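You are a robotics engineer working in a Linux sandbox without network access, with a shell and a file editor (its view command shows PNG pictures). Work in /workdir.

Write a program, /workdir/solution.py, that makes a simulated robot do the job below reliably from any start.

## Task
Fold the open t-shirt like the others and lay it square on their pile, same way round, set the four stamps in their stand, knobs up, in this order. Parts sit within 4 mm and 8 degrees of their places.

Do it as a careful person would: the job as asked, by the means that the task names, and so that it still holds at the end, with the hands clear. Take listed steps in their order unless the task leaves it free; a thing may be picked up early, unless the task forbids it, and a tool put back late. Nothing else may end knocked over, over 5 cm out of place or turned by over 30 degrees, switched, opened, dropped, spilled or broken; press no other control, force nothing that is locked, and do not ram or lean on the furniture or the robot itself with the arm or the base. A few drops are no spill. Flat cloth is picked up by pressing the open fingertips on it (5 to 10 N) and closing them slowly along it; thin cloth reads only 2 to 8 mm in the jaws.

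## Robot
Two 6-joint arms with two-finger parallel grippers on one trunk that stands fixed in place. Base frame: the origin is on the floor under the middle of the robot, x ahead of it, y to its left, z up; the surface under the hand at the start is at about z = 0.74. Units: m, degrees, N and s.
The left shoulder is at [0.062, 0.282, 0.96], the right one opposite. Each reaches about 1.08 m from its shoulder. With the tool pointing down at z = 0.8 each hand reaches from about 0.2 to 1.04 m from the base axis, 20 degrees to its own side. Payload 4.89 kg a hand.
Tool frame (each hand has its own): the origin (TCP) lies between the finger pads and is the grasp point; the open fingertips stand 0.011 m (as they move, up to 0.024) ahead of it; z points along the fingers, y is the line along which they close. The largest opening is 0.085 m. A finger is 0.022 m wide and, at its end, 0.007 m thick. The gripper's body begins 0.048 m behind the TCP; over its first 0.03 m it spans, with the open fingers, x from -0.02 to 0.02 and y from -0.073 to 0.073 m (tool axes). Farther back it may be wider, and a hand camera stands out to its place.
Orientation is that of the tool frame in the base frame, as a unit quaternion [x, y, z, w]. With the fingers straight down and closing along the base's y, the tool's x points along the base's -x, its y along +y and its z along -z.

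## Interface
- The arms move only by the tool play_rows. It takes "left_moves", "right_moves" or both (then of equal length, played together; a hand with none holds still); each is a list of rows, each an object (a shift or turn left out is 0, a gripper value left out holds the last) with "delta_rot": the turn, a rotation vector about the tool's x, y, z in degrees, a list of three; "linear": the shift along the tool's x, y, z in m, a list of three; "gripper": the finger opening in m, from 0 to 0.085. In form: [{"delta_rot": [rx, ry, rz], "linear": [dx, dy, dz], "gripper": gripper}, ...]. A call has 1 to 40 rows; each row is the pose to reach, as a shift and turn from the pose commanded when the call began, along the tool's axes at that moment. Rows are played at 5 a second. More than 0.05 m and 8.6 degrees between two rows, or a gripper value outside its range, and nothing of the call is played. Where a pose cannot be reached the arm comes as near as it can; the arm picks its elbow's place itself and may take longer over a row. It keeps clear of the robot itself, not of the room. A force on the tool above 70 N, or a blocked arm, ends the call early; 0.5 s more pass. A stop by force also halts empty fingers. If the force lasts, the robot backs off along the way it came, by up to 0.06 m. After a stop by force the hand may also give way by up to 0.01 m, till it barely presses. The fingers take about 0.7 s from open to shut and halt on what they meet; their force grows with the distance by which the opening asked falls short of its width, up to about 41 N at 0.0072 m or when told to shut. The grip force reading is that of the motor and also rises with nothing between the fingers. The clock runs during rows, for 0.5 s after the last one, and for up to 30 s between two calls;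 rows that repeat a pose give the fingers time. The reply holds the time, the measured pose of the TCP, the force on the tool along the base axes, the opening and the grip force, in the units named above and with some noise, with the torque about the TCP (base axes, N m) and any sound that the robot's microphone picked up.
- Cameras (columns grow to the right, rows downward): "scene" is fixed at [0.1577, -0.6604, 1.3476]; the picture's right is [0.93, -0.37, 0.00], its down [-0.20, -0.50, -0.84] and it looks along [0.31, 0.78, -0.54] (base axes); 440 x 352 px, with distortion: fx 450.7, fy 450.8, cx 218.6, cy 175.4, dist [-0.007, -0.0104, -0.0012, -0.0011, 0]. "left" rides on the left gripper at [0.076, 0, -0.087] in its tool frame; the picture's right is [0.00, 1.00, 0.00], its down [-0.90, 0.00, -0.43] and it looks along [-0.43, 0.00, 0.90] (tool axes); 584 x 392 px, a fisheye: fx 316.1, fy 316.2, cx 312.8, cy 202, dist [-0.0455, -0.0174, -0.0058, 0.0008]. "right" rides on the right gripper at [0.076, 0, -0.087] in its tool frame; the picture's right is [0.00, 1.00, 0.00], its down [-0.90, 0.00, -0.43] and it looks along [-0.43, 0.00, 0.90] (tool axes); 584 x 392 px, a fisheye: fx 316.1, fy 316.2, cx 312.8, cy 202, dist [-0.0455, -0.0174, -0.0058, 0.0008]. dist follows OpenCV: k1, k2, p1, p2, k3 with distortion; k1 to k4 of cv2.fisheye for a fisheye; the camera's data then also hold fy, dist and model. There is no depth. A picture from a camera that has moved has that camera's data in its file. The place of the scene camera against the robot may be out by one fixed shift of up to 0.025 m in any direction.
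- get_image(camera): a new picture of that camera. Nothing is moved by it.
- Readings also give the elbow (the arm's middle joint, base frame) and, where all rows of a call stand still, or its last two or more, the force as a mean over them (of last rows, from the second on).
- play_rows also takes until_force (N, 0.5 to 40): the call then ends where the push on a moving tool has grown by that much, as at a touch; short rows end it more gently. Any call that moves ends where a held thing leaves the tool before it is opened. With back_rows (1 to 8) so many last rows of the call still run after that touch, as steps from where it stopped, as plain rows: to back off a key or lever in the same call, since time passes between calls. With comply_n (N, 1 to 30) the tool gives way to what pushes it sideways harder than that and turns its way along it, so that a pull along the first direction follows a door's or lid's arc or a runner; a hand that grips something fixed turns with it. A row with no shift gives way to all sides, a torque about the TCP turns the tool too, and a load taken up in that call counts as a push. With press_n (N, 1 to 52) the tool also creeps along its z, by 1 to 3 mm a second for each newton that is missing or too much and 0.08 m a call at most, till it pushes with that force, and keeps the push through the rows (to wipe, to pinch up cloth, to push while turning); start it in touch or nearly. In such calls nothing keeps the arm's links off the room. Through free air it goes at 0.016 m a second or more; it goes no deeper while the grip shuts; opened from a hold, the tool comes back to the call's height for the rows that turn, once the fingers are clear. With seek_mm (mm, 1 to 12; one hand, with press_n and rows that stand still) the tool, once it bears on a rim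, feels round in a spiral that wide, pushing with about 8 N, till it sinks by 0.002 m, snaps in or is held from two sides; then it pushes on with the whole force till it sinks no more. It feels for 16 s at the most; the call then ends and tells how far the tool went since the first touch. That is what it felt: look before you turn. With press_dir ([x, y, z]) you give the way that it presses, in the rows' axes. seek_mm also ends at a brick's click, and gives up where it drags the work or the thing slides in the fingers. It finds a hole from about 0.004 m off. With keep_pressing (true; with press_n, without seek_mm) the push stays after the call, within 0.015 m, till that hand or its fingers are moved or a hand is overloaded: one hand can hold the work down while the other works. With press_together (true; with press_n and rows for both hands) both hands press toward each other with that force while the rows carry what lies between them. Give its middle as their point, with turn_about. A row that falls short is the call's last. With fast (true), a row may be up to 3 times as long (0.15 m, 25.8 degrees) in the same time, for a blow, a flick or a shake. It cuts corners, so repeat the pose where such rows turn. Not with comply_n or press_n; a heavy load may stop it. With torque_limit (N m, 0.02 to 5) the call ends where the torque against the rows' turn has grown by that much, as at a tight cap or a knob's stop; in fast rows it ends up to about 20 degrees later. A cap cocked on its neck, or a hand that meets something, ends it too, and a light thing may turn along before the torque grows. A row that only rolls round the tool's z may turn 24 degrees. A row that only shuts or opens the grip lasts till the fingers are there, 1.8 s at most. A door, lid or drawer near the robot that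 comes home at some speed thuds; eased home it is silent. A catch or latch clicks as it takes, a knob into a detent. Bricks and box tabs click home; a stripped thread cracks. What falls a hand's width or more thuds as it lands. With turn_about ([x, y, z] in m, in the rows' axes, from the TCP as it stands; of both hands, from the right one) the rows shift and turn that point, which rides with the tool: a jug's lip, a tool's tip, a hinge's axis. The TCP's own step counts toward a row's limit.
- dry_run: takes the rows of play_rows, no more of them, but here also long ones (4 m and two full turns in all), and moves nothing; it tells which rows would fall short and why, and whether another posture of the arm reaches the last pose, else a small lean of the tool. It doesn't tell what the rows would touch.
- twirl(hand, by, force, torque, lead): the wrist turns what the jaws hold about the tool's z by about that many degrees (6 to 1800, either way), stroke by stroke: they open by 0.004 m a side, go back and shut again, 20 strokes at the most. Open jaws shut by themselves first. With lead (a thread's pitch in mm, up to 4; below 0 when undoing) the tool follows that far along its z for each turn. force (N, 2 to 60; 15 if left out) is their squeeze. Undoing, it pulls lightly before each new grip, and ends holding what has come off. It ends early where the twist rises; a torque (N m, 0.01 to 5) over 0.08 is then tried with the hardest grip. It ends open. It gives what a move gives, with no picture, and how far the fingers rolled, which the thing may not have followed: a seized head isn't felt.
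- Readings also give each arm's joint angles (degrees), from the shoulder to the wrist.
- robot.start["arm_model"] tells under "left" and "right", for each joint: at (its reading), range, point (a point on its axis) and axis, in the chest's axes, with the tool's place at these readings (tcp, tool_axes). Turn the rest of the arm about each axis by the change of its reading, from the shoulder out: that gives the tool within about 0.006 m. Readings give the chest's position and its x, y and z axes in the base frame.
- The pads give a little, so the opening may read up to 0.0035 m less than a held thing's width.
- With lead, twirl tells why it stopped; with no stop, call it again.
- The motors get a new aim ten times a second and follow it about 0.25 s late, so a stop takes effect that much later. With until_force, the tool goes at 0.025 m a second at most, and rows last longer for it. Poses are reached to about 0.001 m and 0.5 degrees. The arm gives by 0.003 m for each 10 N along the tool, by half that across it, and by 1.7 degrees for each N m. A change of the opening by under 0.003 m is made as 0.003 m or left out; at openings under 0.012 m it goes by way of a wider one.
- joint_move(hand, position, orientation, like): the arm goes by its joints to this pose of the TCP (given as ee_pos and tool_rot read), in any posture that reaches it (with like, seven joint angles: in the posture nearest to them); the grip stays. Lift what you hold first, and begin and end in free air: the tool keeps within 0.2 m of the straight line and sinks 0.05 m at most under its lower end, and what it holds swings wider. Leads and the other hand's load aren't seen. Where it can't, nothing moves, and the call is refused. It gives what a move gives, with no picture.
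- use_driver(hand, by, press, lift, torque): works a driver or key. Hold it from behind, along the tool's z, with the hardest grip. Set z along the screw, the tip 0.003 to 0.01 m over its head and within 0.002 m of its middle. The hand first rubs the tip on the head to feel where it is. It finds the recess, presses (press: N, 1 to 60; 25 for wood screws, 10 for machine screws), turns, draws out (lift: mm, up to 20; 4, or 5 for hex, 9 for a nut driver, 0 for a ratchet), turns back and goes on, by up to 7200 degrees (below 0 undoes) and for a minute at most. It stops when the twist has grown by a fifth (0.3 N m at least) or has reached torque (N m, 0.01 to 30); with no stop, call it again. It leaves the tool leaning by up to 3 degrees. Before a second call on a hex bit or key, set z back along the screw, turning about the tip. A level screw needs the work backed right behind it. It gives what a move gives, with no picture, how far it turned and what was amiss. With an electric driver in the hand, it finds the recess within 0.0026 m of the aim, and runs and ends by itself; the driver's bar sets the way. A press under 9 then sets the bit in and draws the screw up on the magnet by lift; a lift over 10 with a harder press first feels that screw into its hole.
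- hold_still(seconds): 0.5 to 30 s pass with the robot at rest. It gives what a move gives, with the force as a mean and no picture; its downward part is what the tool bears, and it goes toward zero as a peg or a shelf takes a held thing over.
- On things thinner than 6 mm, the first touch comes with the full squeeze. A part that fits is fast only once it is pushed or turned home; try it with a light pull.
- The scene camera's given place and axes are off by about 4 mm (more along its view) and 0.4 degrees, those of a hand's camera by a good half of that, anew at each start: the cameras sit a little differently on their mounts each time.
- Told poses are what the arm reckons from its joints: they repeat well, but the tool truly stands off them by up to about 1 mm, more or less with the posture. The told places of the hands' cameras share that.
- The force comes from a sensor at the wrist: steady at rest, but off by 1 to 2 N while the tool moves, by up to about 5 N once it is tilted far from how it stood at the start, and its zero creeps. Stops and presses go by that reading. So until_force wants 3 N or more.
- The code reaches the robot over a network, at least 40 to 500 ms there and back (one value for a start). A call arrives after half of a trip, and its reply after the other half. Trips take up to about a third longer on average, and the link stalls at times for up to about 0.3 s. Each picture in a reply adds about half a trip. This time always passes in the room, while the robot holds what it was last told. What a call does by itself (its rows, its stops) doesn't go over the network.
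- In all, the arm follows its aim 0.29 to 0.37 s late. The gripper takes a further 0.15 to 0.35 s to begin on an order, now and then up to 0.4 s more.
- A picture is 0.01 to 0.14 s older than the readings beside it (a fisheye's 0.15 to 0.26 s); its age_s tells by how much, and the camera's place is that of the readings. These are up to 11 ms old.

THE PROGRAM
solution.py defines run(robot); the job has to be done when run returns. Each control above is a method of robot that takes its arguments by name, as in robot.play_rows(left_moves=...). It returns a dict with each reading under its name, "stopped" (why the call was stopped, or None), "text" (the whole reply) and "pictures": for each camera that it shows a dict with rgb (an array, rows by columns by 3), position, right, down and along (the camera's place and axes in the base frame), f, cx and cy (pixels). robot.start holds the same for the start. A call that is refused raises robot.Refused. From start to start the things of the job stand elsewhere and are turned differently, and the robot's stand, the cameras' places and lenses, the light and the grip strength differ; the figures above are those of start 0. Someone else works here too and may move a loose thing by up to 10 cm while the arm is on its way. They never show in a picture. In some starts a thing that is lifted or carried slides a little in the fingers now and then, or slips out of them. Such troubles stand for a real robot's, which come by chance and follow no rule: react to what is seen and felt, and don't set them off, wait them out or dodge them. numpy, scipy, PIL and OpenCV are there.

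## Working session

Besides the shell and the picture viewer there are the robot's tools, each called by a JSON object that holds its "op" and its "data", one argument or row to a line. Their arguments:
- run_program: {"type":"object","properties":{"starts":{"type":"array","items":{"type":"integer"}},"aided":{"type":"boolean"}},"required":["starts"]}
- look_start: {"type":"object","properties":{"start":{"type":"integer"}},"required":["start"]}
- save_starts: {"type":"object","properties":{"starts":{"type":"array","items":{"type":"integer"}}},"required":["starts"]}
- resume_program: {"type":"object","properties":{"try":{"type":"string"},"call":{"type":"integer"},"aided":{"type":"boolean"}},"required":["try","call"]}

Start 0 reads:
t: 0.0
left_ee_pos: [0.5958, 0.2935, 0.9855]
left_tool_rot: [0.0, 1.0, 0.0, 0.001]
left_ft_force: [0.0, 0.0, 0.0]
left_moment: [0.0, 0.0, 0.0]
left_finger_gap: 0.0851
left_grip_force: 0.0
left_joint angles: [-0.8, 9.8, 0.0, 103.0, 112.8, 90.0, -0.8]
left_elbow: [0.1329, 0.414, 1.3789]
right_ee_pos: [0.5779, -0.2188, 0.9908]
right_tool_rot: [0.0, 1.0, 0.001, 0.001]
right_ft_force: [0.0, 0.0, 0.0]
right_moment: [0.0, 0.0, 0.0]
right_finger_gap: 0.0851
right_grip_force: 0.0
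right_joint angles: [7.3, 10.2, 0.0, 101.6, 111.9, 90.0, 7.3]
right_elbow: [0.133, -0.404, 1.378]
chest position: [0.0001, 0.0, 0.96]
chest axes: [[1.0, -0.0004, 0.0], [0.0004, 1.0, 0.0], [0.0, 0.0, 1.0]]
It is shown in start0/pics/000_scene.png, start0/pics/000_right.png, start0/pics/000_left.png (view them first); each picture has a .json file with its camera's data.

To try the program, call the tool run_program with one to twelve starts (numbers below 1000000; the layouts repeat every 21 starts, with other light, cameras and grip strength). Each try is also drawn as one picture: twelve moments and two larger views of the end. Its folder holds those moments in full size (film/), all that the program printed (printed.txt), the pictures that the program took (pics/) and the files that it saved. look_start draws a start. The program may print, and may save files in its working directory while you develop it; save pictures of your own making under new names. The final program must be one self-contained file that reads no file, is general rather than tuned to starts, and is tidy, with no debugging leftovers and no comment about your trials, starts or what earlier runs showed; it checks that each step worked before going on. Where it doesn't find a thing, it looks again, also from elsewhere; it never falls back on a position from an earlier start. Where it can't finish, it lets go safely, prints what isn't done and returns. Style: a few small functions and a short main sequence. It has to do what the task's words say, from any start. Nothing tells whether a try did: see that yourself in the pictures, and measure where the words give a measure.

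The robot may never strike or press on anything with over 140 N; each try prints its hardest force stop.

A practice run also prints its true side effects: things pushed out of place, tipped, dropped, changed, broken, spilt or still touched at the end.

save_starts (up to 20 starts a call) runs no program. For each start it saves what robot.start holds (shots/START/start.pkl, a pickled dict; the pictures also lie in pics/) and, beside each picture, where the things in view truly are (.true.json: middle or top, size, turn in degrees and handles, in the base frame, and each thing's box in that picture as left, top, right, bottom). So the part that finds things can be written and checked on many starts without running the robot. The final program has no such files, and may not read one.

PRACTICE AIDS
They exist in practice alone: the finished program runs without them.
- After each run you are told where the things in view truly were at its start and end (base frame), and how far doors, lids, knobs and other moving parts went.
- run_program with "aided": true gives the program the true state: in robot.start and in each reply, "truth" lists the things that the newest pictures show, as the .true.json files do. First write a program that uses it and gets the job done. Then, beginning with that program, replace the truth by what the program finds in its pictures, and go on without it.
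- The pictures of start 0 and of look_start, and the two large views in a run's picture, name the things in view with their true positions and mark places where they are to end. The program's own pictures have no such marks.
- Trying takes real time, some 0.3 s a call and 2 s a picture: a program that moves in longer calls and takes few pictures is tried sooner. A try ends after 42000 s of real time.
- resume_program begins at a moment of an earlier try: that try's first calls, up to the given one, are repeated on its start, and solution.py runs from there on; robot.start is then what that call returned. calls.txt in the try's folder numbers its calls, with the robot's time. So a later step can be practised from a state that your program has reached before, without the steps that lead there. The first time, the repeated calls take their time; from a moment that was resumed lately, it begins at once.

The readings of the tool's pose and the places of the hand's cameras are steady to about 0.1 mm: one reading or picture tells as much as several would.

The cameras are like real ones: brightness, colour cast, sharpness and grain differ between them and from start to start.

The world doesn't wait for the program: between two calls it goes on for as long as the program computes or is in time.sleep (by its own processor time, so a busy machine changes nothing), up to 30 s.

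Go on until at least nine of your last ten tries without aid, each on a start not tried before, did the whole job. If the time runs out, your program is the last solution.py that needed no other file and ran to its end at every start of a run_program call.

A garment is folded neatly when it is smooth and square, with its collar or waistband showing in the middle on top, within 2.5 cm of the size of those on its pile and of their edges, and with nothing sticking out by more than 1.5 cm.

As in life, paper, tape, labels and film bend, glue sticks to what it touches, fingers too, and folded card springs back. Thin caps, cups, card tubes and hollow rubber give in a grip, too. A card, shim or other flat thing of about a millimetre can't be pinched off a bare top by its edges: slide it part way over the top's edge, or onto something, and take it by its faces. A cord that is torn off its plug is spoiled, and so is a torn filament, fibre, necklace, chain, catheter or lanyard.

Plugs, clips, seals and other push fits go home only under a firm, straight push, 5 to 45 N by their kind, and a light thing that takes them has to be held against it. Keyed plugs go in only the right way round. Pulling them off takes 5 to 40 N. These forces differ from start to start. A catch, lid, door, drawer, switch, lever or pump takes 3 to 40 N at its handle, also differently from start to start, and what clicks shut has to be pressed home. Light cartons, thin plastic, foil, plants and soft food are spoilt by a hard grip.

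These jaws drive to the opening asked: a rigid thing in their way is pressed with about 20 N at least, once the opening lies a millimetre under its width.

```bash
cd /workdir; ls -laR . | head -50; cat start0/pics/*.json; nproc; free -g; python3 -V; pip list 2>/dev/null
```

```text
.:
total 16
drwxr-xr-x  4 agent agent 4096 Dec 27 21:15 .
drwxr-xr-x 22 root  root  4096 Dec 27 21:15 ..
drwxr-xr-x  2 agent agent 4096 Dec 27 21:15 pics
drwxr-xr-x  3 agent agent 4096 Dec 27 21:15 start0

./pics:
total 8
drwxr-xr-x 2 agent agent 4096 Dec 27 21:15 .
drwxr-xr-x 4 agent agent 4096 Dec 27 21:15 ..

./start0:
total 12
drwxr-xr-x 3 agent agent 4096 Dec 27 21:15 .
drwxr-xr-x 4 agent agent 4096 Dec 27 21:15 ..
drwxr-xr-x 2 agent agent 4096 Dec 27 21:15 pics

./start0/pics:
total 988
drwxr-xr-x 2 agent agent   4096 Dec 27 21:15 .
drwxr-xr-x 3 agent agent   4096 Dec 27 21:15 ..
-rw-r--r-- 1 agent agent    271 Jan  1  1970 000_left.json
-rw-r--r-- 1 agent agent 345450 Jan  1  1970 000_left.png
-rw-r--r-- 1 agent agent    273 Jan  1  1970 000_right.json
-rw-r--r-- 1 agent agent 371228 Jan  1  1970 000_right.png
-rw-r--r-- 1 agent agent    278 Jan  1  1970 000_scene.json
-rw-r--r-- 1 agent agent 269779 Jan  1  1970 000_scene.png
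{"position": [0.5194, 0.2939, 1.0719], "right": [0.0004, 1.0, -0.0009], "down": [0.9022, -0.0, 0.4313], "along": [0.4313, -0.001, -0.9022], "f": 316.1, "cx": 312.8, "cy": 202.0, "fy": 316.2, "dist": [-0.0455, -0.0174, -0.0058, 0.0008], "model": "fisheye", "age_s": 0.184}{"position": [0.5015, -0.2189, 1.0785], "right": [0.0005, 1.0, 0.0006], "down": [0.9022, -0.0007, 0.4311], "along": [0.4311, 0.0004, -0.9022], "f": 316.1, "cx": 312.8, "cy": 202.0, "fy": 316.2, "dist": [-0.0455, -0.0174, -0.0058, 0.0008], "model": "fisheye", "age_s": 0.19}{"position": [0.1577, -0.6604, 1.3476], "right": [0.9276, -0.3735, 0.0], "down": [-0.2022, -0.5023, -0.8407], "along": [0.314, 0.7799, -0.5415], "f": 450.7, "cx": 218.6, "cy": 175.4, "fy": 450.8, "dist": [-0.007, -0.0104, -0.0012, -0.0011, 0], "model": "radial", "age_s": 0.033}2
               total        used        free      shared  buff/cache   available
Mem:               3           0           3           0           0           3
Swap:              0           0           0
Python 3.13.15
```

View /workdir/start0/pics/000_scene.png

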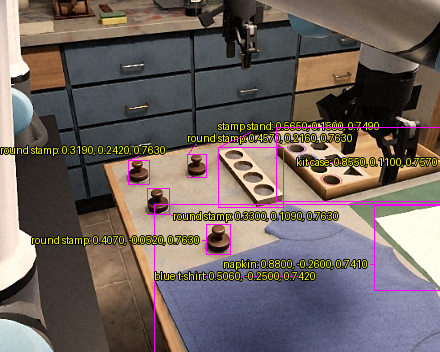

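View /workdir/start0/pics/000_right.png

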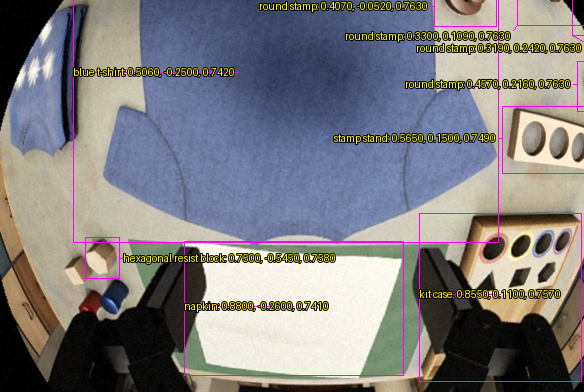

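View /workdir/start0/pics/000_left.png

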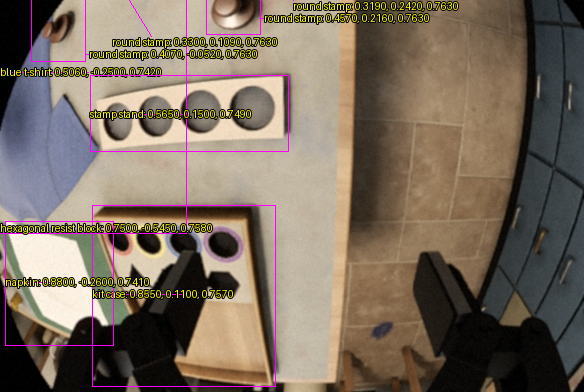

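{"op": "save_starts", "data": {
  "starts": [0,1,2,3,4,5,6,7,8,9,10,11,12,13,14,15,16,17,18,19]
}}

```text
shots/0: start.pkl, pics/000_scene.true.json, pics/000_right.true.json, pics/000_left.true.json
shots/1: start.pkl, pics/000_scene.true.json, pics/000_right.true.json, pics/000_left.true.json
shots/2: start.pkl, pics/000_scene.true.json, pics/000_right.true.json, pics/000_left.true.json
shots/3: start.pkl, pics/000_scene.true.json, pics/000_right.true.json, pics/000_left.true.json
shots/4: start.pkl, pics/000_scene.true.json, pics/000_right.true.json, pics/000_left.true.json
shots/5: start.pkl, pics/000_scene.true.json, pics/000_right.true.json, pics/000_left.true.json
shots/6: start.pkl, pics/000_scene.true.json, pics/000_right.true.json, pics/000_left.true.json
shots/7: start.pkl, pics/000_scene.true.json, pics/000_right.true.json, pics/000_left.true.json
shots/8: start.pkl, pics/000_scene.true.json, pics/000_right.true.json, pics/000_left.true.json
shots/9: start.pkl, pics/000_scene.true.json, pics/000_right.true.json, pics/000_left.true.json
shots/10: start.pkl, pics/000_scene.true.json, pics/000_right.true.json, pics/000_left.true.json
shots/11: start.pkl, pics/000_scene.true.json, pics/000_right.true.json, pics/000_left.true.json
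shots/12: start.pkl, pics/000_scene.true.json, pics/000_right.true.json, pics/000_left.true.json
shots/13: start.pkl, pics/000_scene.true.json, pics/000_right.true.json, pics/000_left.true.json
shots/14: start.pkl, pics/000_scene.true.json, pics/000_right.true.json, pics/000_left.true.json
shots/15: start.pkl, pics/000_scene.true.json, pics/000_right.true.json, pics/000_left.true.json
shots/16: start.pkl, pics/000_scene.true.json, pics/000_right.true.json, pics/000_left.true.json
shots/17: start.pkl, pics/000_scene.true.json, pics/000_right.true.json, pics/000_left.true.json
shots/18: start.pkl, pics/000_scene.true.json, pics/000_right.true.json, pics/000_left.true.json
shots/19: start.pkl, pics/000_scene.true.json, pics/000_right.true.json, pics/000_left.true.json
```

{"op": "look_start", "data": {
  "start": 1
}}

```text
t: 0.0
left_ee_pos: [0.5477, 0.1198, 1.0399]
left_tool_rot: [0.0, 1.0, 0.0, 0.0]
left_ft_force: [0.0, 0.0, 0.0]
left_moment: [0.0, 0.0, 0.0]
left_finger_gap: 0.0853
left_grip_force: 0.1
left_joint angles: [18.1, 10.4, 0.0, 93.8, 104.3, 90.0, 18.0]
left_elbow: [0.131, 0.3899, 1.378]
right_ee_pos: [0.6528, -0.3838, 1.0857]
right_tool_rot: [0.0, 1.0, -0.001, 0.0]
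right_ft_force: [0.0, 0.0, 0.0]
right_moment: [0.0, 0.0, 0.0]
right_finger_gap: 0.0853
right_grip_force: 0.1
right_joint angles: [-9.5, 12.1, 0.0, 84.9, 97.0, 90.1, -9.5]
right_elbow: [0.149, -0.4281, 1.3751]
chest position: [-0.0, 0.0002, 0.96]
chest axes: [[1.0, 0.0, 0.0], [0.0, 1.0, 0.0], [0.0, 0.0, 1.0]]
pictures: runs/002_start1/pics/000_scene.png, runs/002_start1/pics/000_right.png, runs/002_start1/pics/000_left.png
```

```bash
cd /workdir; ls . runs runs/* shots/0 shots/0/pics; cat shots/0/pics/000_right.true.json; echo; cat shots/0/pics/000_scene.true.json; echo; cat shots/0/pics/000_left.true.json; python3 -c "
import pickle
s=pickle.load(open('shots/0/start.pkl','rb'))
for k,v in s.items():
    if k!='pictures': print(k,':',v)
for k,v in s['pictures'].items(): print(k,{a:(b if a!='rgb' else b.shape) for a,b in v.items()})
"
```

```text
.:
pics
runs
shots
start0

runs:
002_start1

runs/002_start1:
pics

shots/0:
pics
start.pkl

shots/0/pics:
000_left.json
000_left.png
000_left.true.json
000_right.json
000_right.png
000_right.true.json
000_scene.json
000_scene.png
000_scene.true.json
{"time_s": 0.0, "things": [{"name": "blue t-shirt", "centre": [0.506, -0.25, 0.742], "corners": [[0.283, -0.428, 0.742], [0.634, -0.496, 0.743], [0.608, 0.008, 0.743], [0.266, -0.096, 0.742]], "top_z": 0.748, "own_corners": [[0.283, -0.428, 0.742], [0.266, -0.096, 0.742], [0.608, 0.008, 0.743], [0.634, -0.496, 0.743]], "lies_open": 1.0, "neck": [0.709, -0.239, 0.742], "box": [73, -93, 498, 242]}, {"name": "round stamp", "centre": [0.33, 0.109, 0.763], "size": [0.046, 0.046, 0.046], "yaw": 72.0, "tilt": 0, "foot_top_z": [0.74, 0.786], "box": [517, -45, 585, 25]}, {"name": "round stamp", "centre": [0.319, 0.242, 0.763], "size": [0.046, 0.046, 0.046], "yaw": 2.0, "tilt": 0, "foot_top_z":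 [0.74, 0.786], "box": [572, -7, 601, 35]}, {"name": "round stamp", "centre": [0.407, -0.052, 0.763], "size": [0.046, 0.046, 0.046], "yaw": -17.0, "tilt": 0, "foot_top_z": [0.74, 0.786], "box": [434, -28, 496, 26]}, {"name": "round stamp", "centre": [0.457, 0.216, 0.763], "size": [0.046, 0.046, 0.046], "yaw": 17.0, "tilt": 0, "foot_top_z": [0.74, 0.786], "box": [577, 61, 614, 111]}, {"name": "stamp stand", "centre": [0.565, 0.15, 0.749], "size": [0.232, 0.064, 0.018], "yaw": -90.0, "tilt": 0, "foot_top_z": [0.74, 0.758], "box": [502, 106, 610, 173]}, {"name": "kit case", "centre": [0.855, 0.11, 0.757], "size": [0.226, 0.345, 0.034], "yaw": 90.0, "tilt": 0, "foot_top_z": [0.74, 0.774], "box": [419, 213, 581, 381]}, {"name": "napkin", "centre": [0.88, -0.26, 0.741], "corners": [[1.008, -0.422, 0.741], [1.044, -0.128, 0.741], [0.748, -0.097, 0.742], [0.722, -0.392, 0.741]], "top_z": 0.75, "own_corners": [[1.044, -0.128, 0.741], [0.748, -0.097, 0.742], [0.722, -0.392, 0.741], [1.008, -0.422, 0.741]], "lies_open": 0.99, "box": [184, 241, 403, 375]}, {"name": "hexagonal resist block", "centre": [0.75, -0.545, 0.758], "size": [0.048, 0.042, 0.036], "yaw": 107.0, "tilt": 0, "foot_top_z": [0.74, 0.776], "box": [85, 237, 119, 278]}]}
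{"time_s": 0.0, "things": [{"name": "blue t-shirt", "centre": [0.506, -0.25, 0.742], "corners": [[0.283, -0.428, 0.742], [0.634, -0.496, 0.743], [0.608, 0.008, 0.743], [0.266, -0.096, 0.742]], "top_z": 0.748, "own_corners": [[0.283, -0.428, 0.742], [0.266, -0.096, 0.742], [0.608, 0.008, 0.743], [0.634, -0.496, 0.743]], "lies_open": 1.0, "neck": [0.709, -0.239, 0.742], "box": [154, 204, 442, 354]}, {"name": "round stamp", "centre": [0.33, 0.109, 0.763], "size": [0.046, 0.046, 0.046], "yaw": 72.0, "tilt": 0, "foot_top_z": [0.74, 0.786], "box": [147, 188, 169, 214]}, {"name": "round stamp", "centre": [0.319, 0.242, 0.763], "size": [0.046, 0.046, 0.046], "yaw": 2.0, "tilt": 0, "foot_top_z": [0.74, 0.786], "box": [128, 160, 149, 184]}, {"name": "round stamp", "centre": [0.407, -0.052, 0.763], "size": [0.046, 0.046, 0.046], "yaw": -17.0, "tilt": 0, "foot_top_z": [0.74, 0.786], "box": [206, 224, 230, 254]}, {"name": "round stamp", "centre": [0.457, 0.216, 0.763], "size": [0.046, 0.046, 0.046], "yaw": 17.0, "tilt": 0, "foot_top_z": [0.74, 0.786], "box": [187, 154, 206, 177]}, {"name": "stamp stand", "centre": [0.565, 0.15, 0.749], "size": [0.232, 0.064, 0.018], "yaw": -90.0, "tilt": 0, "foot_top_z": [0.74, 0.758], "box": [218, 147, 283, 207]}, {"name": "kit case", "centre": [0.855, 0.11, 0.757], "size": [0.226, 0.345, 0.034], "yaw": 90.0, "tilt": 0, "foot_top_z": [0.74, 0.774], "box": [276, 127, 442, 201]}, {"name": "napkin", "centre": [0.88, -0.26, 0.741], "corners": [[1.008, -0.422, 0.741], [1.044, -0.128, 0.741], [0.748, -0.097, 0.742], [0.722, -0.392, 0.741]], "top_z": 0.75, "own_corners": [[1.044, -0.128, 0.741], [0.748, -0.097, 0.742], [0.722, -0.392, 0.741], [1.008, -0.422, 0.741]], "lies_open": 0.99, "box": [374, 205, 442, 290]}, {"name": "hexagonal resist block", "centre":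 [0.75, -0.545, 0.758], "size": [0.048, 0.042, 0.036], "yaw": 107.0, "tilt": 0, "foot_top_z": [0.74, 0.776]}]}
{"time_s": 0.0, "things": [{"name": "blue t-shirt", "centre": [0.506, -0.25, 0.742], "corners": [[0.283, -0.428, 0.742], [0.634, -0.496, 0.743], [0.608, 0.008, 0.743], [0.266, -0.096, 0.742]], "top_z": 0.748, "own_corners": [[0.283, -0.428, 0.742], [0.266, -0.096, 0.742], [0.608, 0.008, 0.743], [0.634, -0.496, 0.743]], "lies_open": 1.0, "neck": [0.709, -0.239, 0.742], "box": [-10, -97, 186, 233]}, {"name": "round stamp", "centre": [0.33, 0.109, 0.763], "size": [0.046, 0.046, 0.046], "yaw": 72.0, "tilt": 0, "foot_top_z": [0.74, 0.786], "box": [112, -89, 190, -28]}, {"name": "round stamp", "centre": [0.319, 0.242, 0.763], "size": [0.046, 0.046, 0.046], "yaw": 2.0, "tilt": 0, "foot_top_z": [0.74, 0.786], "box": [235, -111, 289, -72]}, {"name": "round stamp", "centre": [0.407, -0.052, 0.763], "size": [0.046, 0.046, 0.046], "yaw": -17.0, "tilt": 0, "foot_top_z": [0.74, 0.786], "box": [31, -1, 85, 61]}, {"name": "round stamp", "centre": [0.457, 0.216, 0.763], "size": [0.046, 0.046, 0.046], "yaw": 17.0, "tilt": 0, "foot_top_z": [0.74, 0.786], "box": [206, -14, 260, 34]}, {"name": "stamp stand", "centre": [0.565, 0.15, 0.749], "size": [0.232, 0.064, 0.018], "yaw": -90.0, "tilt": 0, "foot_top_z": [0.74, 0.758], "box": [90, 75, 288, 151]}, {"name": "kit case", "centre": [0.855, 0.11, 0.757], "size": [0.226, 0.345, 0.034], "yaw": 90.0, "tilt": 0, "foot_top_z": [0.74, 0.774], "box": [92, 205, 275, 386]}, {"name": "napkin", "centre": [0.88, -0.26, 0.741], "corners": [[1.008, -0.422, 0.741], [1.044, -0.128, 0.741], [0.748, -0.097, 0.742], [0.722, -0.392, 0.741]], "top_z": 0.75, "own_corners": [[1.044, -0.128, 0.741], [0.748, -0.097, 0.742], [0.722, -0.392, 0.741], [1.008, -0.422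, 0.741]], "lies_open": 0.99, "box": [5, 221, 113, 345]}, {"name": "hexagonal resist block", "centre": [0.75, -0.545, 0.758], "size": [0.048, 0.042, 0.036], "yaw": 107.0, "tilt": 0, "foot_top_z": [0.74, 0.776], "box": [-10, 221, -5, 239]}]}stopped : None
text : t: 0.0
left_ee_pos: [0.5958, 0.2935, 0.9855]
left_tool_rot: [0.0, 1.0, 0.0, 0.001]
left_ft_force: [0.0, 0.0, 0.0]
left_moment: [0.0, 0.0, 0.0]
left_finger_gap: 0.0851
left_grip_force: 0.0
left_joint angles: [-0.8, 9.8, 0.0, 103.0, 112.8, 90.0, -0.8]
left_elbow: [0.1329, 0.414, 1.3789]
right_ee_pos: [0.5779, -0.2188, 0.9908]
right_tool_rot: [0.0, 1.0, 0.001, 0.001]
right_ft_force: [0.0, 0.0, 0.0]
right_moment: [0.0, 0.0, 0.0]
right_finger_gap: 0.0851
right_grip_force: 0.0
right_joint angles: [7.3, 10.2, 0.0, 101.6, 111.9, 90.0, 7.3]
right_elbow: [0.133, -0.404, 1.378]
chest position: [0.0001, 0.0, 0.96]
chest axes: [[1.0, -0.0004, 0.0], [0.0004, 1.0, 0.0], [0.0, 0.0, 1.0]]
t : 0.0
left_ee_pos : [0.5958, 0.2935, 0.9855]
left_tool_rot : [0.0, 1.0, 0.0, 0.001]
left_ft_force : [0.0, 0.0, 0.0]
left_moment : [0.0, 0.0, 0.0]
left_finger_gap : 0.0851
left_grip_force : 0.0
left_joint angles : [-0.8, 9.8, 0.0, 103.0, 112.8, 90.0, -0.8]
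left_elbow : [0.1329, 0.414, 1.3789]
right_ee_pos : [0.5779, -0.2188, 0.9908]
right_tool_rot : [0.0, 1.0, 0.001, 0.001]
right_ft_force : [0.0, 0.0, 0.0]
right_moment : [0.0, 0.0, 0.0]
right_finger_gap : 0.0851
right_grip_force : 0.0
right_joint angles : [7.3, 10.2, 0.0, 101.6, 111.9, 90.0, 7.3]
right_elbow : [0.133, -0.404, 1.378]
chest position : [0.0001, 0.0, 0.96]
chest axes : [[1.0, -0.0004, 0.0], [0.0004, 1.0, 0.0], [0.0, 0.0, 1.0]]
arm_model : {'left': {'at': [-0.84, 9.79, 0.0, 102.96, 112.8, 89.97, -0.84], 'range': [[-170.0, 170.0], [-95.0, 112.0], [0.0, 0.0], [2.0, 164.0], [-66.0, 273.0], [-170.0, 170.0], [-175.0, 175.0]], 'point': [[0.06, 0.42, 0.0], [0.062, 0.282, 0.0], [0.062, 0.282, 0.0], [0.1323, 0.4141, 0.4188], [0.4938, 0.4193, 0.2673], [0.4957, 0.2923, 0.2673], [0.5958, 0.2937, 0.1673]], 'axis': [[0.0, 0.0, -1.0], [-0.0146, 0.9999, 0.0], [0.0, 0.0, 0.0], [-0.0146, 0.9999, 0.0], [0.0146, -0.9999, 0.0], [0.9999, 0.0146, 0.001], [-0.001, 0.0006, 1.0]], 'slides': [False, False, False, False, False, False, False], 'tcp': [0.5959, 0.2937, 0.0253], 'tool_axes': [[-1.0, 0.0, -0.001], [0.0, 1.0, -0.0006], [0.001, -0.0006, -1.0]]}, 'right': {'at': [7.27, 10.17, 0.0, 101.63, 111.87, 89.95, 7.26], 'range': [[-170.0, 170.0], [-95.0, 112.0], [0.0, 0.0], [2.0, 164.0], [-66.0, 273.0], [-170.0, 170.0], [-175.0, 175.0]], 'point': [[0.06, -0.42, 0.0], [0.0425, -0.2831, 0.0], [0.0425, -0.2831, 0.0], [0.1336, -0.4036, 0.4183], [0.4946, -0.3575, 0.2727], [0.4785, -0.2316, 0.2727], [0.5778, -0.2188, 0.1728]], 'axis': [[0.0, 0.0, 1.0], [-0.1265, 0.992, 0.0], [0.0, 0.0, 0.0], [-0.1265, 0.992, 0.0], [0.1265, -0.992, 0.0], [-0.992, -0.1265, -0.0012], [0.001, 0.0009, -1.0]], 'slides': [False, False, False, False, False, False, False], 'tcp': [0.578, -0.2187, 0.0308], 'tool_axes': [[-1.0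, -0.0001, -0.001], [-0.0001, 1.0, 0.0009], [0.001, 0.0009, -1.0]]}}
scene {'position': array([ 0.1577, -0.6604,  1.3476]), 'right': array([ 0.9276, -0.3735,  0.    ]), 'down': array([-0.2022, -0.5023, -0.8407]), 'along': array([ 0.314 ,  0.7799, -0.5415]), 'f': 450.7, 'cx': 218.6, 'cy': 175.4, 'fy': 450.8, 'dist': array([-0.007 , -0.0104, -0.0012, -0.0011,  0.    ]), 'model': 'radial', 'age_s': 0.033, 'rgb': (352, 440, 3)}
right {'position': array([ 0.5015, -0.2189,  1.0785]), 'right': array([5.e-04, 1.e+00, 6.e-04]), 'down': array([ 9.022e-01, -7.000e-04,  4.311e-01]), 'along': array([ 4.311e-01,  4.000e-04, -9.022e-01]), 'f': 316.1, 'cx': 312.8, 'cy': 202.0, 'fy': 316.2, 'dist': array([-0.0455, -0.0174, -0.0058,  0.0008]), 'model': 'fisheye', 'age_s': 0.19, 'rgb': (392, 584, 3)}
left {'position': array([0.5194, 0.2939, 1.0719]), 'right': array([ 4.e-04,  1.e+00, -9.e-04]), 'down': array([ 0.9022, -0.    ,  0.4313]), 'along': array([ 0.4313, -0.001 , -0.9022]), 'f': 316.1, 'cx': 312.8, 'cy': 202.0, 'fy': 316.2, 'dist': array([-0.0455, -0.0174, -0.0058,  0.0008]), 'model': 'fisheye', 'age_s': 0.184, 'rgb': (392, 584, 3)}
```

View /workdir/runs/002_start1/pics/000_right.png

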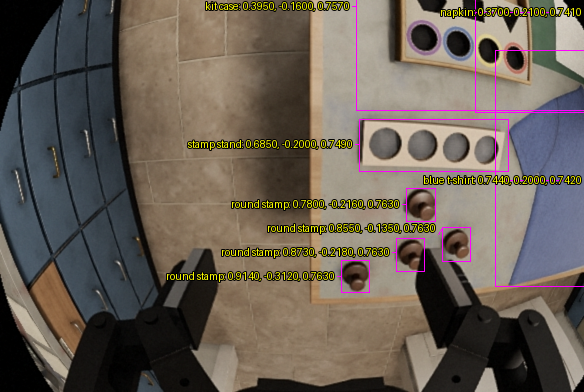

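View /workdir/runs/002_start1/pics/000_scene.png

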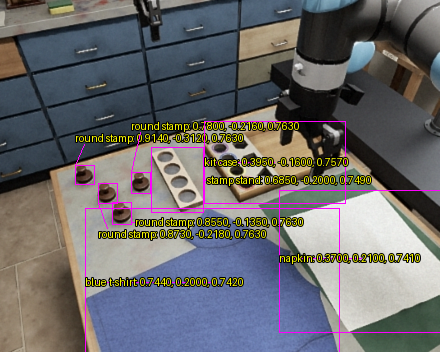

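```bash
cd /workdir; mkdir -p dev out; cat > dev/sheet.py <<'E'
import pickle, json, numpy as np, cv2
for s in range(20):
    st=pickle.load(open(f'shots/{s}/start.pkl','rb'))
    seen={}
    for c in ['scene','left','right']:
        for t in json.load(open(f'shots/{s}/pics/000_{c}.true.json'))['things']:
            seen[(t['name'],tuple(t['centre']))]=t
    print('==',s,st['left_ee_pos'],st['right_ee_pos'],st['pictures']['scene']['position'])
    for k,t in sorted(seen.items()):
        if 'shirt' in k[0]: print('  ',k,t.get('own_corners'),t.get('neck'),t.get('top_z'),t.get('lies_open'))
        else: print('  ',k,t.get('size'),t.get('yaw'))
for g in range(5):
    rows=[]
    for s in range(g*4,g*4+4):
        st=pickle.load(open(f'shots/{s}/start.pkl','rb'))
        ims=[st['pictures'][c]['rgb'] for c in ['scene','right','left']]
        ims[0]=cv2.copyMakeBorder(ims[0],0,392-ims[0].shape[0],0,0,0)
        r=np.hstack(ims).copy(); cv2.putText(r,str(s),(5,30),0,1,(255,255,0),2); rows.append(r)
    cv2.imwrite(f'out/sheet{g}.png',np.vstack(rows)[...,::-1])
E
python3 dev/sheet.py
```

```text
== 0 [0.5958, 0.2935, 0.9855] [0.5779, -0.2188, 0.9908] [ 0.1577 -0.6604  1.3476]
   ('blue t-shirt', (0.506, -0.25, 0.742)) [[0.283, -0.428, 0.742], [0.266, -0.096, 0.742], [0.608, 0.008, 0.743], [0.634, -0.496, 0.743]] [0.709, -0.239, 0.742] 0.748 1.0
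   ('hexagonal resist block', (0.75, -0.545, 0.758)) [0.048, 0.042, 0.036] 107.0
   ('kit case', (0.855, 0.11, 0.757)) [0.226, 0.345, 0.034] 90.0
   ('napkin', (0.88, -0.26, 0.741)) None None
   ('round stamp', (0.319, 0.242, 0.763)) [0.046, 0.046, 0.046] 2.0
   ('round stamp', (0.33, 0.109, 0.763)) [0.046, 0.046, 0.046] 72.0
   ('round stamp', (0.407, -0.052, 0.763)) [0.046, 0.046, 0.046] -17.0
   ('round stamp', (0.457, 0.216, 0.763)) [0.046, 0.046, 0.046] 17.0
   ('stamp stand', (0.565, 0.15, 0.749)) [0.232, 0.064, 0.018] -90.0
== 1 [0.5477, 0.1198, 1.0399] [0.6528, -0.3838, 1.0857] [0.886  0.4817 1.469 ]
   ('blue t-shirt', (0.744, 0.2, 0.742)) [[0.966, 0.378, 0.742], [0.984, 0.046, 0.742], [0.642, -0.058, 0.743], [0.616, 0.446, 0.743]] [0.541, 0.189, 0.742] 0.748 1.0
   ('kit case', (0.395, -0.16, 0.757)) [0.226, 0.345, 0.034] -90.0
   ('napkin', (0.37, 0.21, 0.741)) None None
   ('round stamp', (0.78, -0.216, 0.763)) [0.046, 0.046, 0.046] -12.0
   ('round stamp', (0.855, -0.135, 0.763)) [0.046, 0.046, 0.046] 81.0
   ('round stamp', (0.873, -0.218, 0.763)) [0.046, 0.046, 0.046] 143.0
   ('round stamp', (0.914, -0.312, 0.763)) [0.046, 0.046, 0.046] 148.0
   ('stamp stand', (0.685, -0.2, 0.749)) [0.232, 0.064, 0.018] 90.0
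== 2 [0.5498, 0.1084, 1.0162] [0.5401, -0.3533, 1.0481] [ 0.7099 -0.7238  1.4165]
   ('blue indigo pot', (0.425, 0.445, 0.766)) [0.038, 0.038, 0.052] -90.0
   ('blue t-shirt', (0.744, 0.15, 0.742)) [[0.966, 0.328, 0.742], [0.984, -0.004, 0.742], [0.642, -0.108, 0.743], [0.616, 0.396, 0.743]] [0.541, 0.139, 0.742] 0.748 1.0
   ('hexagonal resist block', (0.5, 0.445, 0.758)) [0.048, 0.042, 0.036] -73.0
   ('kit case', (0.395, -0.21, 0.757)) [0.226, 0.345, 0.034] -90.0
   ('napkin', (0.37, 0.16, 0.741)) None None
   ('round stamp', (0.78, -0.139, 0.763)) [0.046, 0.046, 0.046] 20.0
   ('round stamp', (0.857, -0.17, 0.763)) [0.046, 0.046, 0.046] -144.0
   ('round stamp', (0.873, -0.365, 0.763)) [0.046, 0.046, 0.046] 126.0
   ('round stamp', (0.922, -0.083, 0.763)) [0.046, 0.046, 0.046] -154.0
   ('stamp stand', (0.685, -0.25, 0.749)) [0.232, 0.064, 0.018] 90.0
== 3 [0.5267, 0.2861, 1.0771] [0.6838, -0.3408, 1.019] [ 1.236  -0.1609  1.494 ]
   ('blue indigo pot', (0.425, 0.545, 0.766)) [0.038, 0.038, 0.052] -90.0
   ('blue t-shirt', (0.744, 0.25, 0.742)) [[0.966, 0.428, 0.742], [0.984, 0.096, 0.742], [0.642, -0.008, 0.743], [0.616, 0.496, 0.743]] [0.541, 0.239, 0.742] 0.748 1.0
   ('hexagonal resist block', (0.5, 0.545, 0.758)) [0.048, 0.042, 0.036] -73.0
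   ('kit case', (0.395, -0.11, 0.757)) [0.226, 0.345, 0.034] -90.0
   ('napkin', (0.37, 0.26, 0.741)) None None
   ('round stamp', (0.789, 0.005, 0.763)) [0.046, 0.046, 0.046] -69.0
   ('round stamp', (0.83, -0.077, 0.763)) [0.046, 0.046, 0.046] 30.0
   ('round stamp', (0.863, 0.042, 0.763)) [0.046, 0.046, 0.046] -89.0
   ('round stamp', (0.901, -0.16, 0.763)) [0.046, 0.046, 0.046] -62.0
   ('stamp stand', (0.685, -0.15, 0.749)) [0.232, 0.064, 0.018] 90.0
   ('triangular resist block', (0.356, 0.547, 0.758)) [0.047, 0.04, 0.036] -73.0
== 4 [0.5565, 0.0651, 1.0868] [0.6181, -0.4267, 1.0313] [ 0.9873 -0.5938  1.5134]
   ('blue t-shirt', (0.744, 0.1, 0.742)) [[0.966, 0.278, 0.742], [0.984, -0.054, 0.742], [0.642, -0.158, 0.743], [0.616, 0.346, 0.743]] [0.541, 0.089, 0.742] 0.748 1.0
   ('kit case', (0.395, -0.26, 0.757)) [0.226, 0.345, 0.034] -90.0
   ('napkin', (0.37, 0.11, 0.741)) None None
   ('round stamp', (0.758, -0.325, 0.763)) [0.046, 0.046, 0.046] 95.0
   ('round stamp', (0.825, -0.194, 0.763)) [0.046, 0.046, 0.046] -135.0
   ('round stamp', (0.903, -0.417, 0.763)) [0.046, 0.046, 0.046] 20.0
   ('round stamp', (0.921, -0.295, 0.763)) [0.046, 0.046, 0.046] 89.0
   ('stamp stand', (0.685, -0.3, 0.749)) [0.232, 0.064, 0.018] 90.0
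== 5 [0.6169, 0.1927, 1.0306] [0.6701, -0.3083, 0.9908] [ 1.083  -0.5561  1.4002]
   ('blue indigo pot', (0.425, 0.495, 0.766)) [0.038, 0.038, 0.052] -90.0
   ('blue t-shirt', (0.744, 0.2, 0.742)) [[0.966, 0.378, 0.742], [0.984, 0.046, 0.742], [0.642, -0.058, 0.743], [0.616, 0.446, 0.743]] [0.541, 0.189, 0.742] 0.748 1.0
   ('hexagonal resist block', (0.5, 0.495, 0.758)) [0.048, 0.042, 0.036] -73.0
   ('kit case', (0.395, -0.16, 0.757)) [0.226, 0.345, 0.034] -90.0
   ('napkin', (0.37, 0.21, 0.741)) None None
   ('round stamp', (0.837, -0.062, 0.763)) [0.046, 0.046, 0.046] 48.0
   ('round stamp', (0.89, -0.214, 0.763)) [0.046, 0.046, 0.046] 178.0
   ('round stamp', (0.901, -0.299, 0.763)) [0.046, 0.046, 0.046] -14.0
   ('round stamp', (0.958, -0.092, 0.763)) [0.046, 0.046, 0.046] -167.0
   ('stamp stand', (0.685, -0.2, 0.749)) [0.232, 0.064, 0.018] 90.0
== 6 [0.6379, 0.1641, 1.0262] [0.6617, -0.411, 1.0082] [ 1.2509 -0.3096  1.4828]
   ('blue indigo pot', (0.425, 0.395, 0.766)) [0.038, 0.038, 0.052] -90.0
   ('blue t-shirt', (0.744, 0.1, 0.742)) [[0.966, 0.278, 0.742], [0.984, -0.054, 0.742], [0.642, -0.158, 0.743], [0.616, 0.346, 0.743]] [0.541, 0.089, 0.742] 0.748 1.0
   ('hexagonal resist block', (0.5, 0.395, 0.758)) [0.048, 0.042, 0.036] -73.0
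   ('kit case', (0.395, -0.26, 0.757)) [0.226, 0.345, 0.034] -90.0
   ('napkin', (0.37, 0.11, 0.741)) None None
   ('round stamp', (0.765, -0.201, 0.763)) [0.046, 0.046, 0.046] 160.0
   ('round stamp', (0.82, -0.318, 0.763)) [0.046, 0.046, 0.046] -175.0
   ('round stamp', (0.824, -0.414, 0.763)) [0.046, 0.046, 0.046] 106.0
   ('round stamp', (0.941, -0.304, 0.763)) [0.046, 0.046, 0.046] -176.0
   ('square resist block', (0.462, 0.475, 0.758)) [0.036, 0.036, 0.036] -73.0
   ('stamp stand', (0.685, -0.3, 0.749)) [0.232, 0.064, 0.018] 90.0
== 7 [0.5416, 0.1445, 1.0638] [0.6598, -0.2768, 1.0751] [0.9745 0.5481 1.323 ]
   ('blue t-shirt', (0.744, 0.2, 0.742)) [[0.966, 0.378, 0.742], [0.984, 0.046, 0.742], [0.642, -0.058, 0.743], [0.616, 0.446, 0.743]] [0.541, 0.189, 0.742] 0.748 1.0
   ('kit case', (0.395, -0.16, 0.757)) [0.226, 0.345, 0.034] -90.0
   ('napkin', (0.37, 0.21, 0.741)) None None
   ('round stamp', (0.769, -0.037, 0.763)) [0.046, 0.046, 0.046] 165.0
   ('round stamp', (0.867, -0.178, 0.763)) [0.046, 0.046, 0.046] 124.0
   ('round stamp', (0.879, 0.003, 0.763)) [0.046, 0.046, 0.046] 155.0
   ('round stamp', (0.911, -0.27, 0.763)) [0.046, 0.046, 0.046] 143.0
   ('stamp stand', (0.685, -0.2, 0.749)) [0.232, 0.064, 0.018] 90.0
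== 8 [0.6376, 0.3616, 1.0217] [0.6241, -0.2575, 1.0515] [0.9281 0.2866 1.514 ]
   ('blue t-shirt', (0.506, -0.25, 0.742)) [[0.283, -0.428, 0.742], [0.266, -0.096, 0.742], [0.608, 0.008, 0.743], [0.634, -0.496, 0.743]] [0.709, -0.239, 0.742] 0.748 1.0
   ('hexagonal resist block', (0.75, -0.545, 0.758)) [0.048, 0.042, 0.036] 107.0
   ('kit case', (0.855, 0.11, 0.757)) [0.226, 0.345, 0.034] 90.0
   ('napkin', (0.88, -0.26, 0.741)) None None
   ('round stamp', (0.34, 0.112, 0.763)) [0.046, 0.046, 0.046] -35.0
   ('round stamp', (0.372, 0.023, 0.763)) [0.046, 0.046, 0.046] 159.0
   ('round stamp', (0.429, 0.231, 0.763)) [0.046, 0.046, 0.046] -81.0
   ('round stamp', (0.453, 0.128, 0.763)) [0.046, 0.046, 0.046] 5.0
   ('stamp stand', (0.565, 0.15, 0.749)) [0.232, 0.064, 0.018] -90.0
== 9 [0.6684, 0.3446, 1.0778] [0.5271, -0.191, 1.017] [1.1681 0.1084 1.5749]
   ('blue indigo pot', (0.425, 0.545, 0.766)) [0.038, 0.038, 0.052] -90.0
   ('blue t-shirt', (0.744, 0.25, 0.742)) [[0.966, 0.428, 0.742], [0.984, 0.096, 0.742], [0.642, -0.008, 0.743], [0.616, 0.496, 0.743]] [0.541, 0.239, 0.742] 0.748 1.0
   ('folded blue t-shirt', (0.776, 0.655, 0.771)) None None None None
   ('hexagonal resist block', (0.5, 0.545, 0.758)) [0.048, 0.042, 0.036] -73.0
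   ('kit case', (0.395, -0.11, 0.757)) [0.226, 0.345, 0.034] -90.0
   ('round stamp', (0.84, -0.058, 0.763)) [0.046, 0.046, 0.046] 106.0
   ('round stamp', (0.849, -0.147, 0.763)) [0.046, 0.046, 0.046] 6.0
   ('round stamp', (0.874, 0.031, 0.763)) [0.046, 0.046, 0.046] -140.0
   ('round stamp', (0.955, -0.162, 0.763)) [0.046, 0.046, 0.046] -105.0
   ('stamp stand', (0.685, -0.15, 0.749)) [0.232, 0.064, 0.018] 90.0
== 10 [0.5406, 0.1469, 1.0668] [0.5827, -0.4374, 0.9879] [0.9591 0.318  1.5521]
   ('blue indigo pot', (0.425, 0.445, 0.766)) [0.038, 0.038, 0.052] -90.0
   ('blue t-shirt', (0.744, 0.15, 0.742)) [[0.966, 0.328, 0.742], [0.984, -0.004, 0.742], [0.642, -0.108, 0.743], [0.616, 0.396, 0.743]] [0.541, 0.139, 0.742] 0.748 1.0
   ('hexagonal resist block', (0.5, 0.445, 0.758)) [0.048, 0.042, 0.036] -73.0
   ('kit case', (0.395, -0.21, 0.757)) [0.226, 0.345, 0.034] -90.0
   ('napkin', (0.37, 0.16, 0.741)) None None
   ('round stamp', (0.799, -0.254, 0.763)) [0.046, 0.046, 0.046] 110.0
   ('round stamp', (0.882, -0.236, 0.763)) [0.046, 0.046, 0.046] -1.0
   ('round stamp', (0.907, -0.369, 0.763)) [0.046, 0.046, 0.046] 155.0
   ('round stamp', (0.923, -0.159, 0.763)) [0.046, 0.046, 0.046] -152.0
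   ('stamp stand', (0.685, -0.25, 0.749)) [0.232, 0.064, 0.018] 90.0
== 11 [0.653, 0.3546, 1.0589] [0.5403, -0.1489, 1.0766] [1.1041e+00 1.0000e-04 1.4041e+00]
   ('blue t-shirt', (0.506, -0.25, 0.742)) [[0.283, -0.428, 0.742], [0.266, -0.096, 0.742], [0.608, 0.008, 0.743], [0.634, -0.496, 0.743]] [0.709, -0.239, 0.742] 0.748 1.0
   ('kit case', (0.855, 0.11, 0.757)) [0.226, 0.345, 0.034] 90.0
   ('round stamp', (0.33, 0.267, 0.763)) [0.046, 0.046, 0.046] 78.0
   ('round stamp', (0.371, 0.16, 0.763)) [0.046, 0.046, 0.046] -15.0
   ('round stamp', (0.392, 0.081, 0.763)) [0.046, 0.046, 0.046] 101.0
   ('round stamp', (0.44, 0.239, 0.763)) [0.046, 0.046, 0.046] -103.0
   ('stamp stand', (0.565, 0.15, 0.749)) [0.232, 0.064, 0.018] -90.0
== 12 [0.5528, 0.0924, 1.0418] [0.5352, -0.4781, 1.0522] [ 1.3911 -0.2069  1.3285]
   ('blue indigo pot', (0.425, 0.395, 0.766)) [0.038, 0.038, 0.052] -90.0
   ('blue t-shirt', (0.744, 0.1, 0.742)) [[0.966, 0.278, 0.742], [0.984, -0.054, 0.742], [0.642, -0.158, 0.743], [0.616, 0.346, 0.743]] [0.541, 0.089, 0.742] 0.748 1.0
   ('hexagonal resist block', (0.5, 0.395, 0.758)) [0.048, 0.042, 0.036] -73.0
   ('kit case', (0.395, -0.26, 0.757)) [0.226, 0.345, 0.034] -90.0
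   ('napkin', (0.37, 0.11, 0.741)) None None
   ('round stamp', (0.798, -0.305, 0.763)) [0.046, 0.046, 0.046] 95.0
   ('round stamp', (0.89, -0.414, 0.763)) [0.046, 0.046, 0.046] -129.0
   ('round stamp', (0.898, -0.223, 0.763)) [0.046, 0.046, 0.046] -108.0
   ('round stamp', (0.908, -0.316, 0.763)) [0.046, 0.046, 0.046] -147.0
   ('stamp stand', (0.685, -0.3, 0.749)) [0.232, 0.064, 0.018] 90.0
== 13 [0.54, 0.151, 1.0618] [0.5547, -0.2862, 1.0601] [1.3023 0.0708 1.3825]
   ('blue indigo pot', (0.425, 0.445, 0.766)) [0.038, 0.038, 0.052] -90.0
   ('blue t-shirt', (0.744, 0.15, 0.742)) [[0.966, 0.328, 0.742], [0.984, -0.004, 0.742], [0.642, -0.108, 0.743], [0.616, 0.396, 0.743]] [0.541, 0.139, 0.742] 0.748 1.0
   ('hexagonal resist block', (0.5, 0.445, 0.758)) [0.048, 0.042, 0.036] -73.0
   ('kit case', (0.395, -0.21, 0.757)) [0.226, 0.345, 0.034] -90.0
   ('napkin', (0.37, 0.16, 0.741)) None None
   ('round stamp', (0.769, -0.235, 0.763)) [0.046, 0.046, 0.046] -69.0
   ('round stamp', (0.864, -0.294, 0.763)) [0.046, 0.046, 0.046] -116.0
   ('round stamp', (0.865, -0.181, 0.763)) [0.046, 0.046, 0.046] -38.0
   ('round stamp', (0.939, -0.249, 0.763)) [0.046, 0.046, 0.046] 4.0
   ('stamp stand', (0.685, -0.25, 0.749)) [0.232, 0.064, 0.018] 90.0
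== 14 [0.5425, 0.1401, 1.0495] [0.5186, -0.299, 1.0516] [0.9429 0.6066 1.3497]
   ('blue t-shirt', (0.744, 0.25, 0.742)) [[0.966, 0.428, 0.742], [0.984, 0.096, 0.742], [0.642, -0.008, 0.743], [0.616, 0.496, 0.743]] [0.541, 0.239, 0.742] 0.748 1.0
   ('kit case', (0.395, -0.11, 0.757)) [0.226, 0.345, 0.034] -90.0
   ('napkin', (0.37, 0.26, 0.741)) None None
   ('round stamp', (0.773, -0.263, 0.763)) [0.046, 0.046, 0.046] 153.0
   ('round stamp', (0.817, -0.178, 0.763)) [0.046, 0.046, 0.046] -119.0
   ('round stamp', (0.831, 0.015, 0.763)) [0.046, 0.046, 0.046] 92.0
   ('round stamp', (0.949, -0.202, 0.763)) [0.046, 0.046, 0.046] -81.0
   ('stamp stand', (0.685, -0.15, 0.749)) [0.232, 0.064, 0.018] 90.0
== 15 [0.553, 0.2645, 1.0554] [0.5857, -0.2245, 0.99] [ 0.9617 -0.2415  1.3452]
   ('blue t-shirt', (0.506, -0.25, 0.742)) [[0.283, -0.428, 0.742], [0.266, -0.096, 0.742], [0.608, 0.008, 0.743], [0.634, -0.496, 0.743]] [0.709, -0.239, 0.742] 0.748 1.0
   ('hexagonal resist block', (0.75, -0.545, 0.758)) [0.048, 0.042, 0.036] 107.0
   ('kit case', (0.855, 0.11, 0.757)) [0.226, 0.345, 0.034] 90.0
   ('napkin', (0.88, -0.26, 0.741)) None None
   ('round stamp', (0.313, 0.146, 0.763)) [0.046, 0.046, 0.046] -69.0
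   ('round stamp', (0.37, -0.056, 0.763)) [0.046, 0.046, 0.046] -96.0
   ('round stamp', (0.392, 0.231, 0.763)) [0.046, 0.046, 0.046] -26.0
   ('round stamp', (0.464, 0.097, 0.763)) [0.046, 0.046, 0.046] -91.0
   ('stamp stand', (0.565, 0.15, 0.749)) [0.232, 0.064, 0.018] -90.0
== 16 [0.5674, 0.265, 1.0358] [0.6024, -0.2706, 1.0239] [ 0.9725 -0.0263  1.4427]
   ('blue indigo pot', (0.825, -0.545, 0.766)) [0.038, 0.038, 0.052] 90.0
   ('blue t-shirt', (0.506, -0.25, 0.742)) [[0.283, -0.428, 0.742], [0.266, -0.096, 0.742], [0.608, 0.008, 0.743], [0.634, -0.496, 0.743]] [0.709, -0.239, 0.742] 0.748 1.0
   ('hexagonal resist block', (0.75, -0.545, 0.758)) [0.048, 0.042, 0.036] 107.0
   ('kit case', (0.855, 0.11, 0.757)) [0.226, 0.345, 0.034] 90.0
   ('napkin', (0.88, -0.26, 0.741)) None None
   ('round stamp', (0.303, 0.134, 0.763)) [0.046, 0.046, 0.046] 171.0
   ('round stamp', (0.378, 0.078, 0.763)) [0.046, 0.046, 0.046] 64.0
   ('round stamp', (0.417, -0.041, 0.763)) [0.046, 0.046, 0.046] -125.0
   ('round stamp', (0.469, 0.26, 0.763)) [0.046, 0.046, 0.046] 121.0
   ('stamp stand', (0.565, 0.15, 0.749)) [0.232, 0.064, 0.018] -90.0
== 17 [0.6666, 0.3375, 1.0] [0.5335, -0.1712, 1.0725] [ 0.9923 -0.3316  1.5403]
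   ('blue indigo pot', (0.425, 0.545, 0.766)) [0.038, 0.038, 0.052] -90.0
   ('blue t-shirt', (0.744, 0.25, 0.742)) [[0.966, 0.428, 0.742], [0.984, 0.096, 0.742], [0.642, -0.008, 0.743], [0.616, 0.496, 0.743]] [0.541, 0.239, 0.742] 0.748 1.0
   ('folded blue t-shirt', (0.776, 0.65, 0.771)) None None None None
   ('folded blue t-shirt', (0.778, 0.648, 0.75)) None None None None
   ('hexagonal resist block', (0.5, 0.545, 0.758)) [0.048, 0.042, 0.036] -73.0
   ('kit case', (0.395, -0.11, 0.757)) [0.226, 0.345, 0.034] -90.0
   ('napkin', (0.37, 0.26, 0.741)) None None
   ('round stamp', (0.842, -0.003, 0.763)) [0.046, 0.046, 0.046] 104.0
   ('round stamp', (0.871, -0.106, 0.763)) [0.046, 0.046, 0.046] 81.0
   ('round stamp', (0.923, -0.187, 0.763)) [0.046, 0.046, 0.046] -144.0
   ('round stamp', (0.946, -0.071, 0.763)) [0.046, 0.046, 0.046] -66.0
   ('square resist block', (0.462, 0.625, 0.758)) [0.036, 0.036, 0.036] -73.0
   ('stamp stand', (0.685, -0.15, 0.749)) [0.232, 0.064, 0.018] 90.0
   ('triangular resist block', (0.356, 0.547, 0.758)) [0.047, 0.04, 0.036] -73.0
== 18 [0.5681, 0.3172, 1.0688] [0.69, -0.2751, 1.0131] [1.1078 0.1388 1.5379]
   ('blue t-shirt', (0.806, -0.25, 0.742)) [[0.583, -0.428, 0.742], [0.566, -0.096, 0.742], [0.908, 0.008, 0.743], [0.934, -0.496, 0.743]] [1.009, -0.239, 0.742] 0.748 1.0
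   ('round stamp', (0.6, 0.093, 0.763)) [0.046, 0.046, 0.046] -89.0
   ('round stamp', (0.657, 0.232, 0.763)) [0.046, 0.046, 0.046] -23.0
   ('round stamp', (0.722, 0.048, 0.763)) [0.046, 0.046, 0.046] -4.0
   ('round stamp', (0.771, 0.147, 0.763)) [0.046, 0.046, 0.046] -76.0
== 19 [0.6189, 0.2215, 0.9868] [0.5601, -0.2823, 0.9829] [0.9491 0.4385 1.4993]
   ('blue indigo pot', (0.425, 0.545, 0.766)) [0.038, 0.038, 0.052] -90.0
   ('blue t-shirt', (0.744, 0.25, 0.742)) [[0.966, 0.428, 0.742], [0.984, 0.096, 0.742], [0.642, -0.008, 0.743], [0.616, 0.496, 0.743]] [0.541, 0.239, 0.742] 0.748 1.0
   ('hexagonal resist block', (0.5, 0.545, 0.758)) [0.048, 0.042, 0.036] -73.0
   ('kit case', (0.395, -0.11, 0.757)) [0.226, 0.345, 0.034] -90.0
   ('napkin', (0.37, 0.26, 0.741)) None None
   ('round stamp', (0.774, -0.209, 0.763)) [0.046, 0.046, 0.046] -104.0
   ('round stamp', (0.791, -0.028, 0.763)) [0.046, 0.046, 0.046] -12.0
   ('round stamp', (0.796, 0.05, 0.763)) [0.046, 0.046, 0.046] -78.0
   ('round stamp', (0.933, -0.142, 0.763)) [0.046, 0.046, 0.046] -70.0
   ('stamp stand', (0.685, -0.15, 0.749)) [0.232, 0.064, 0.018] 90.0
```

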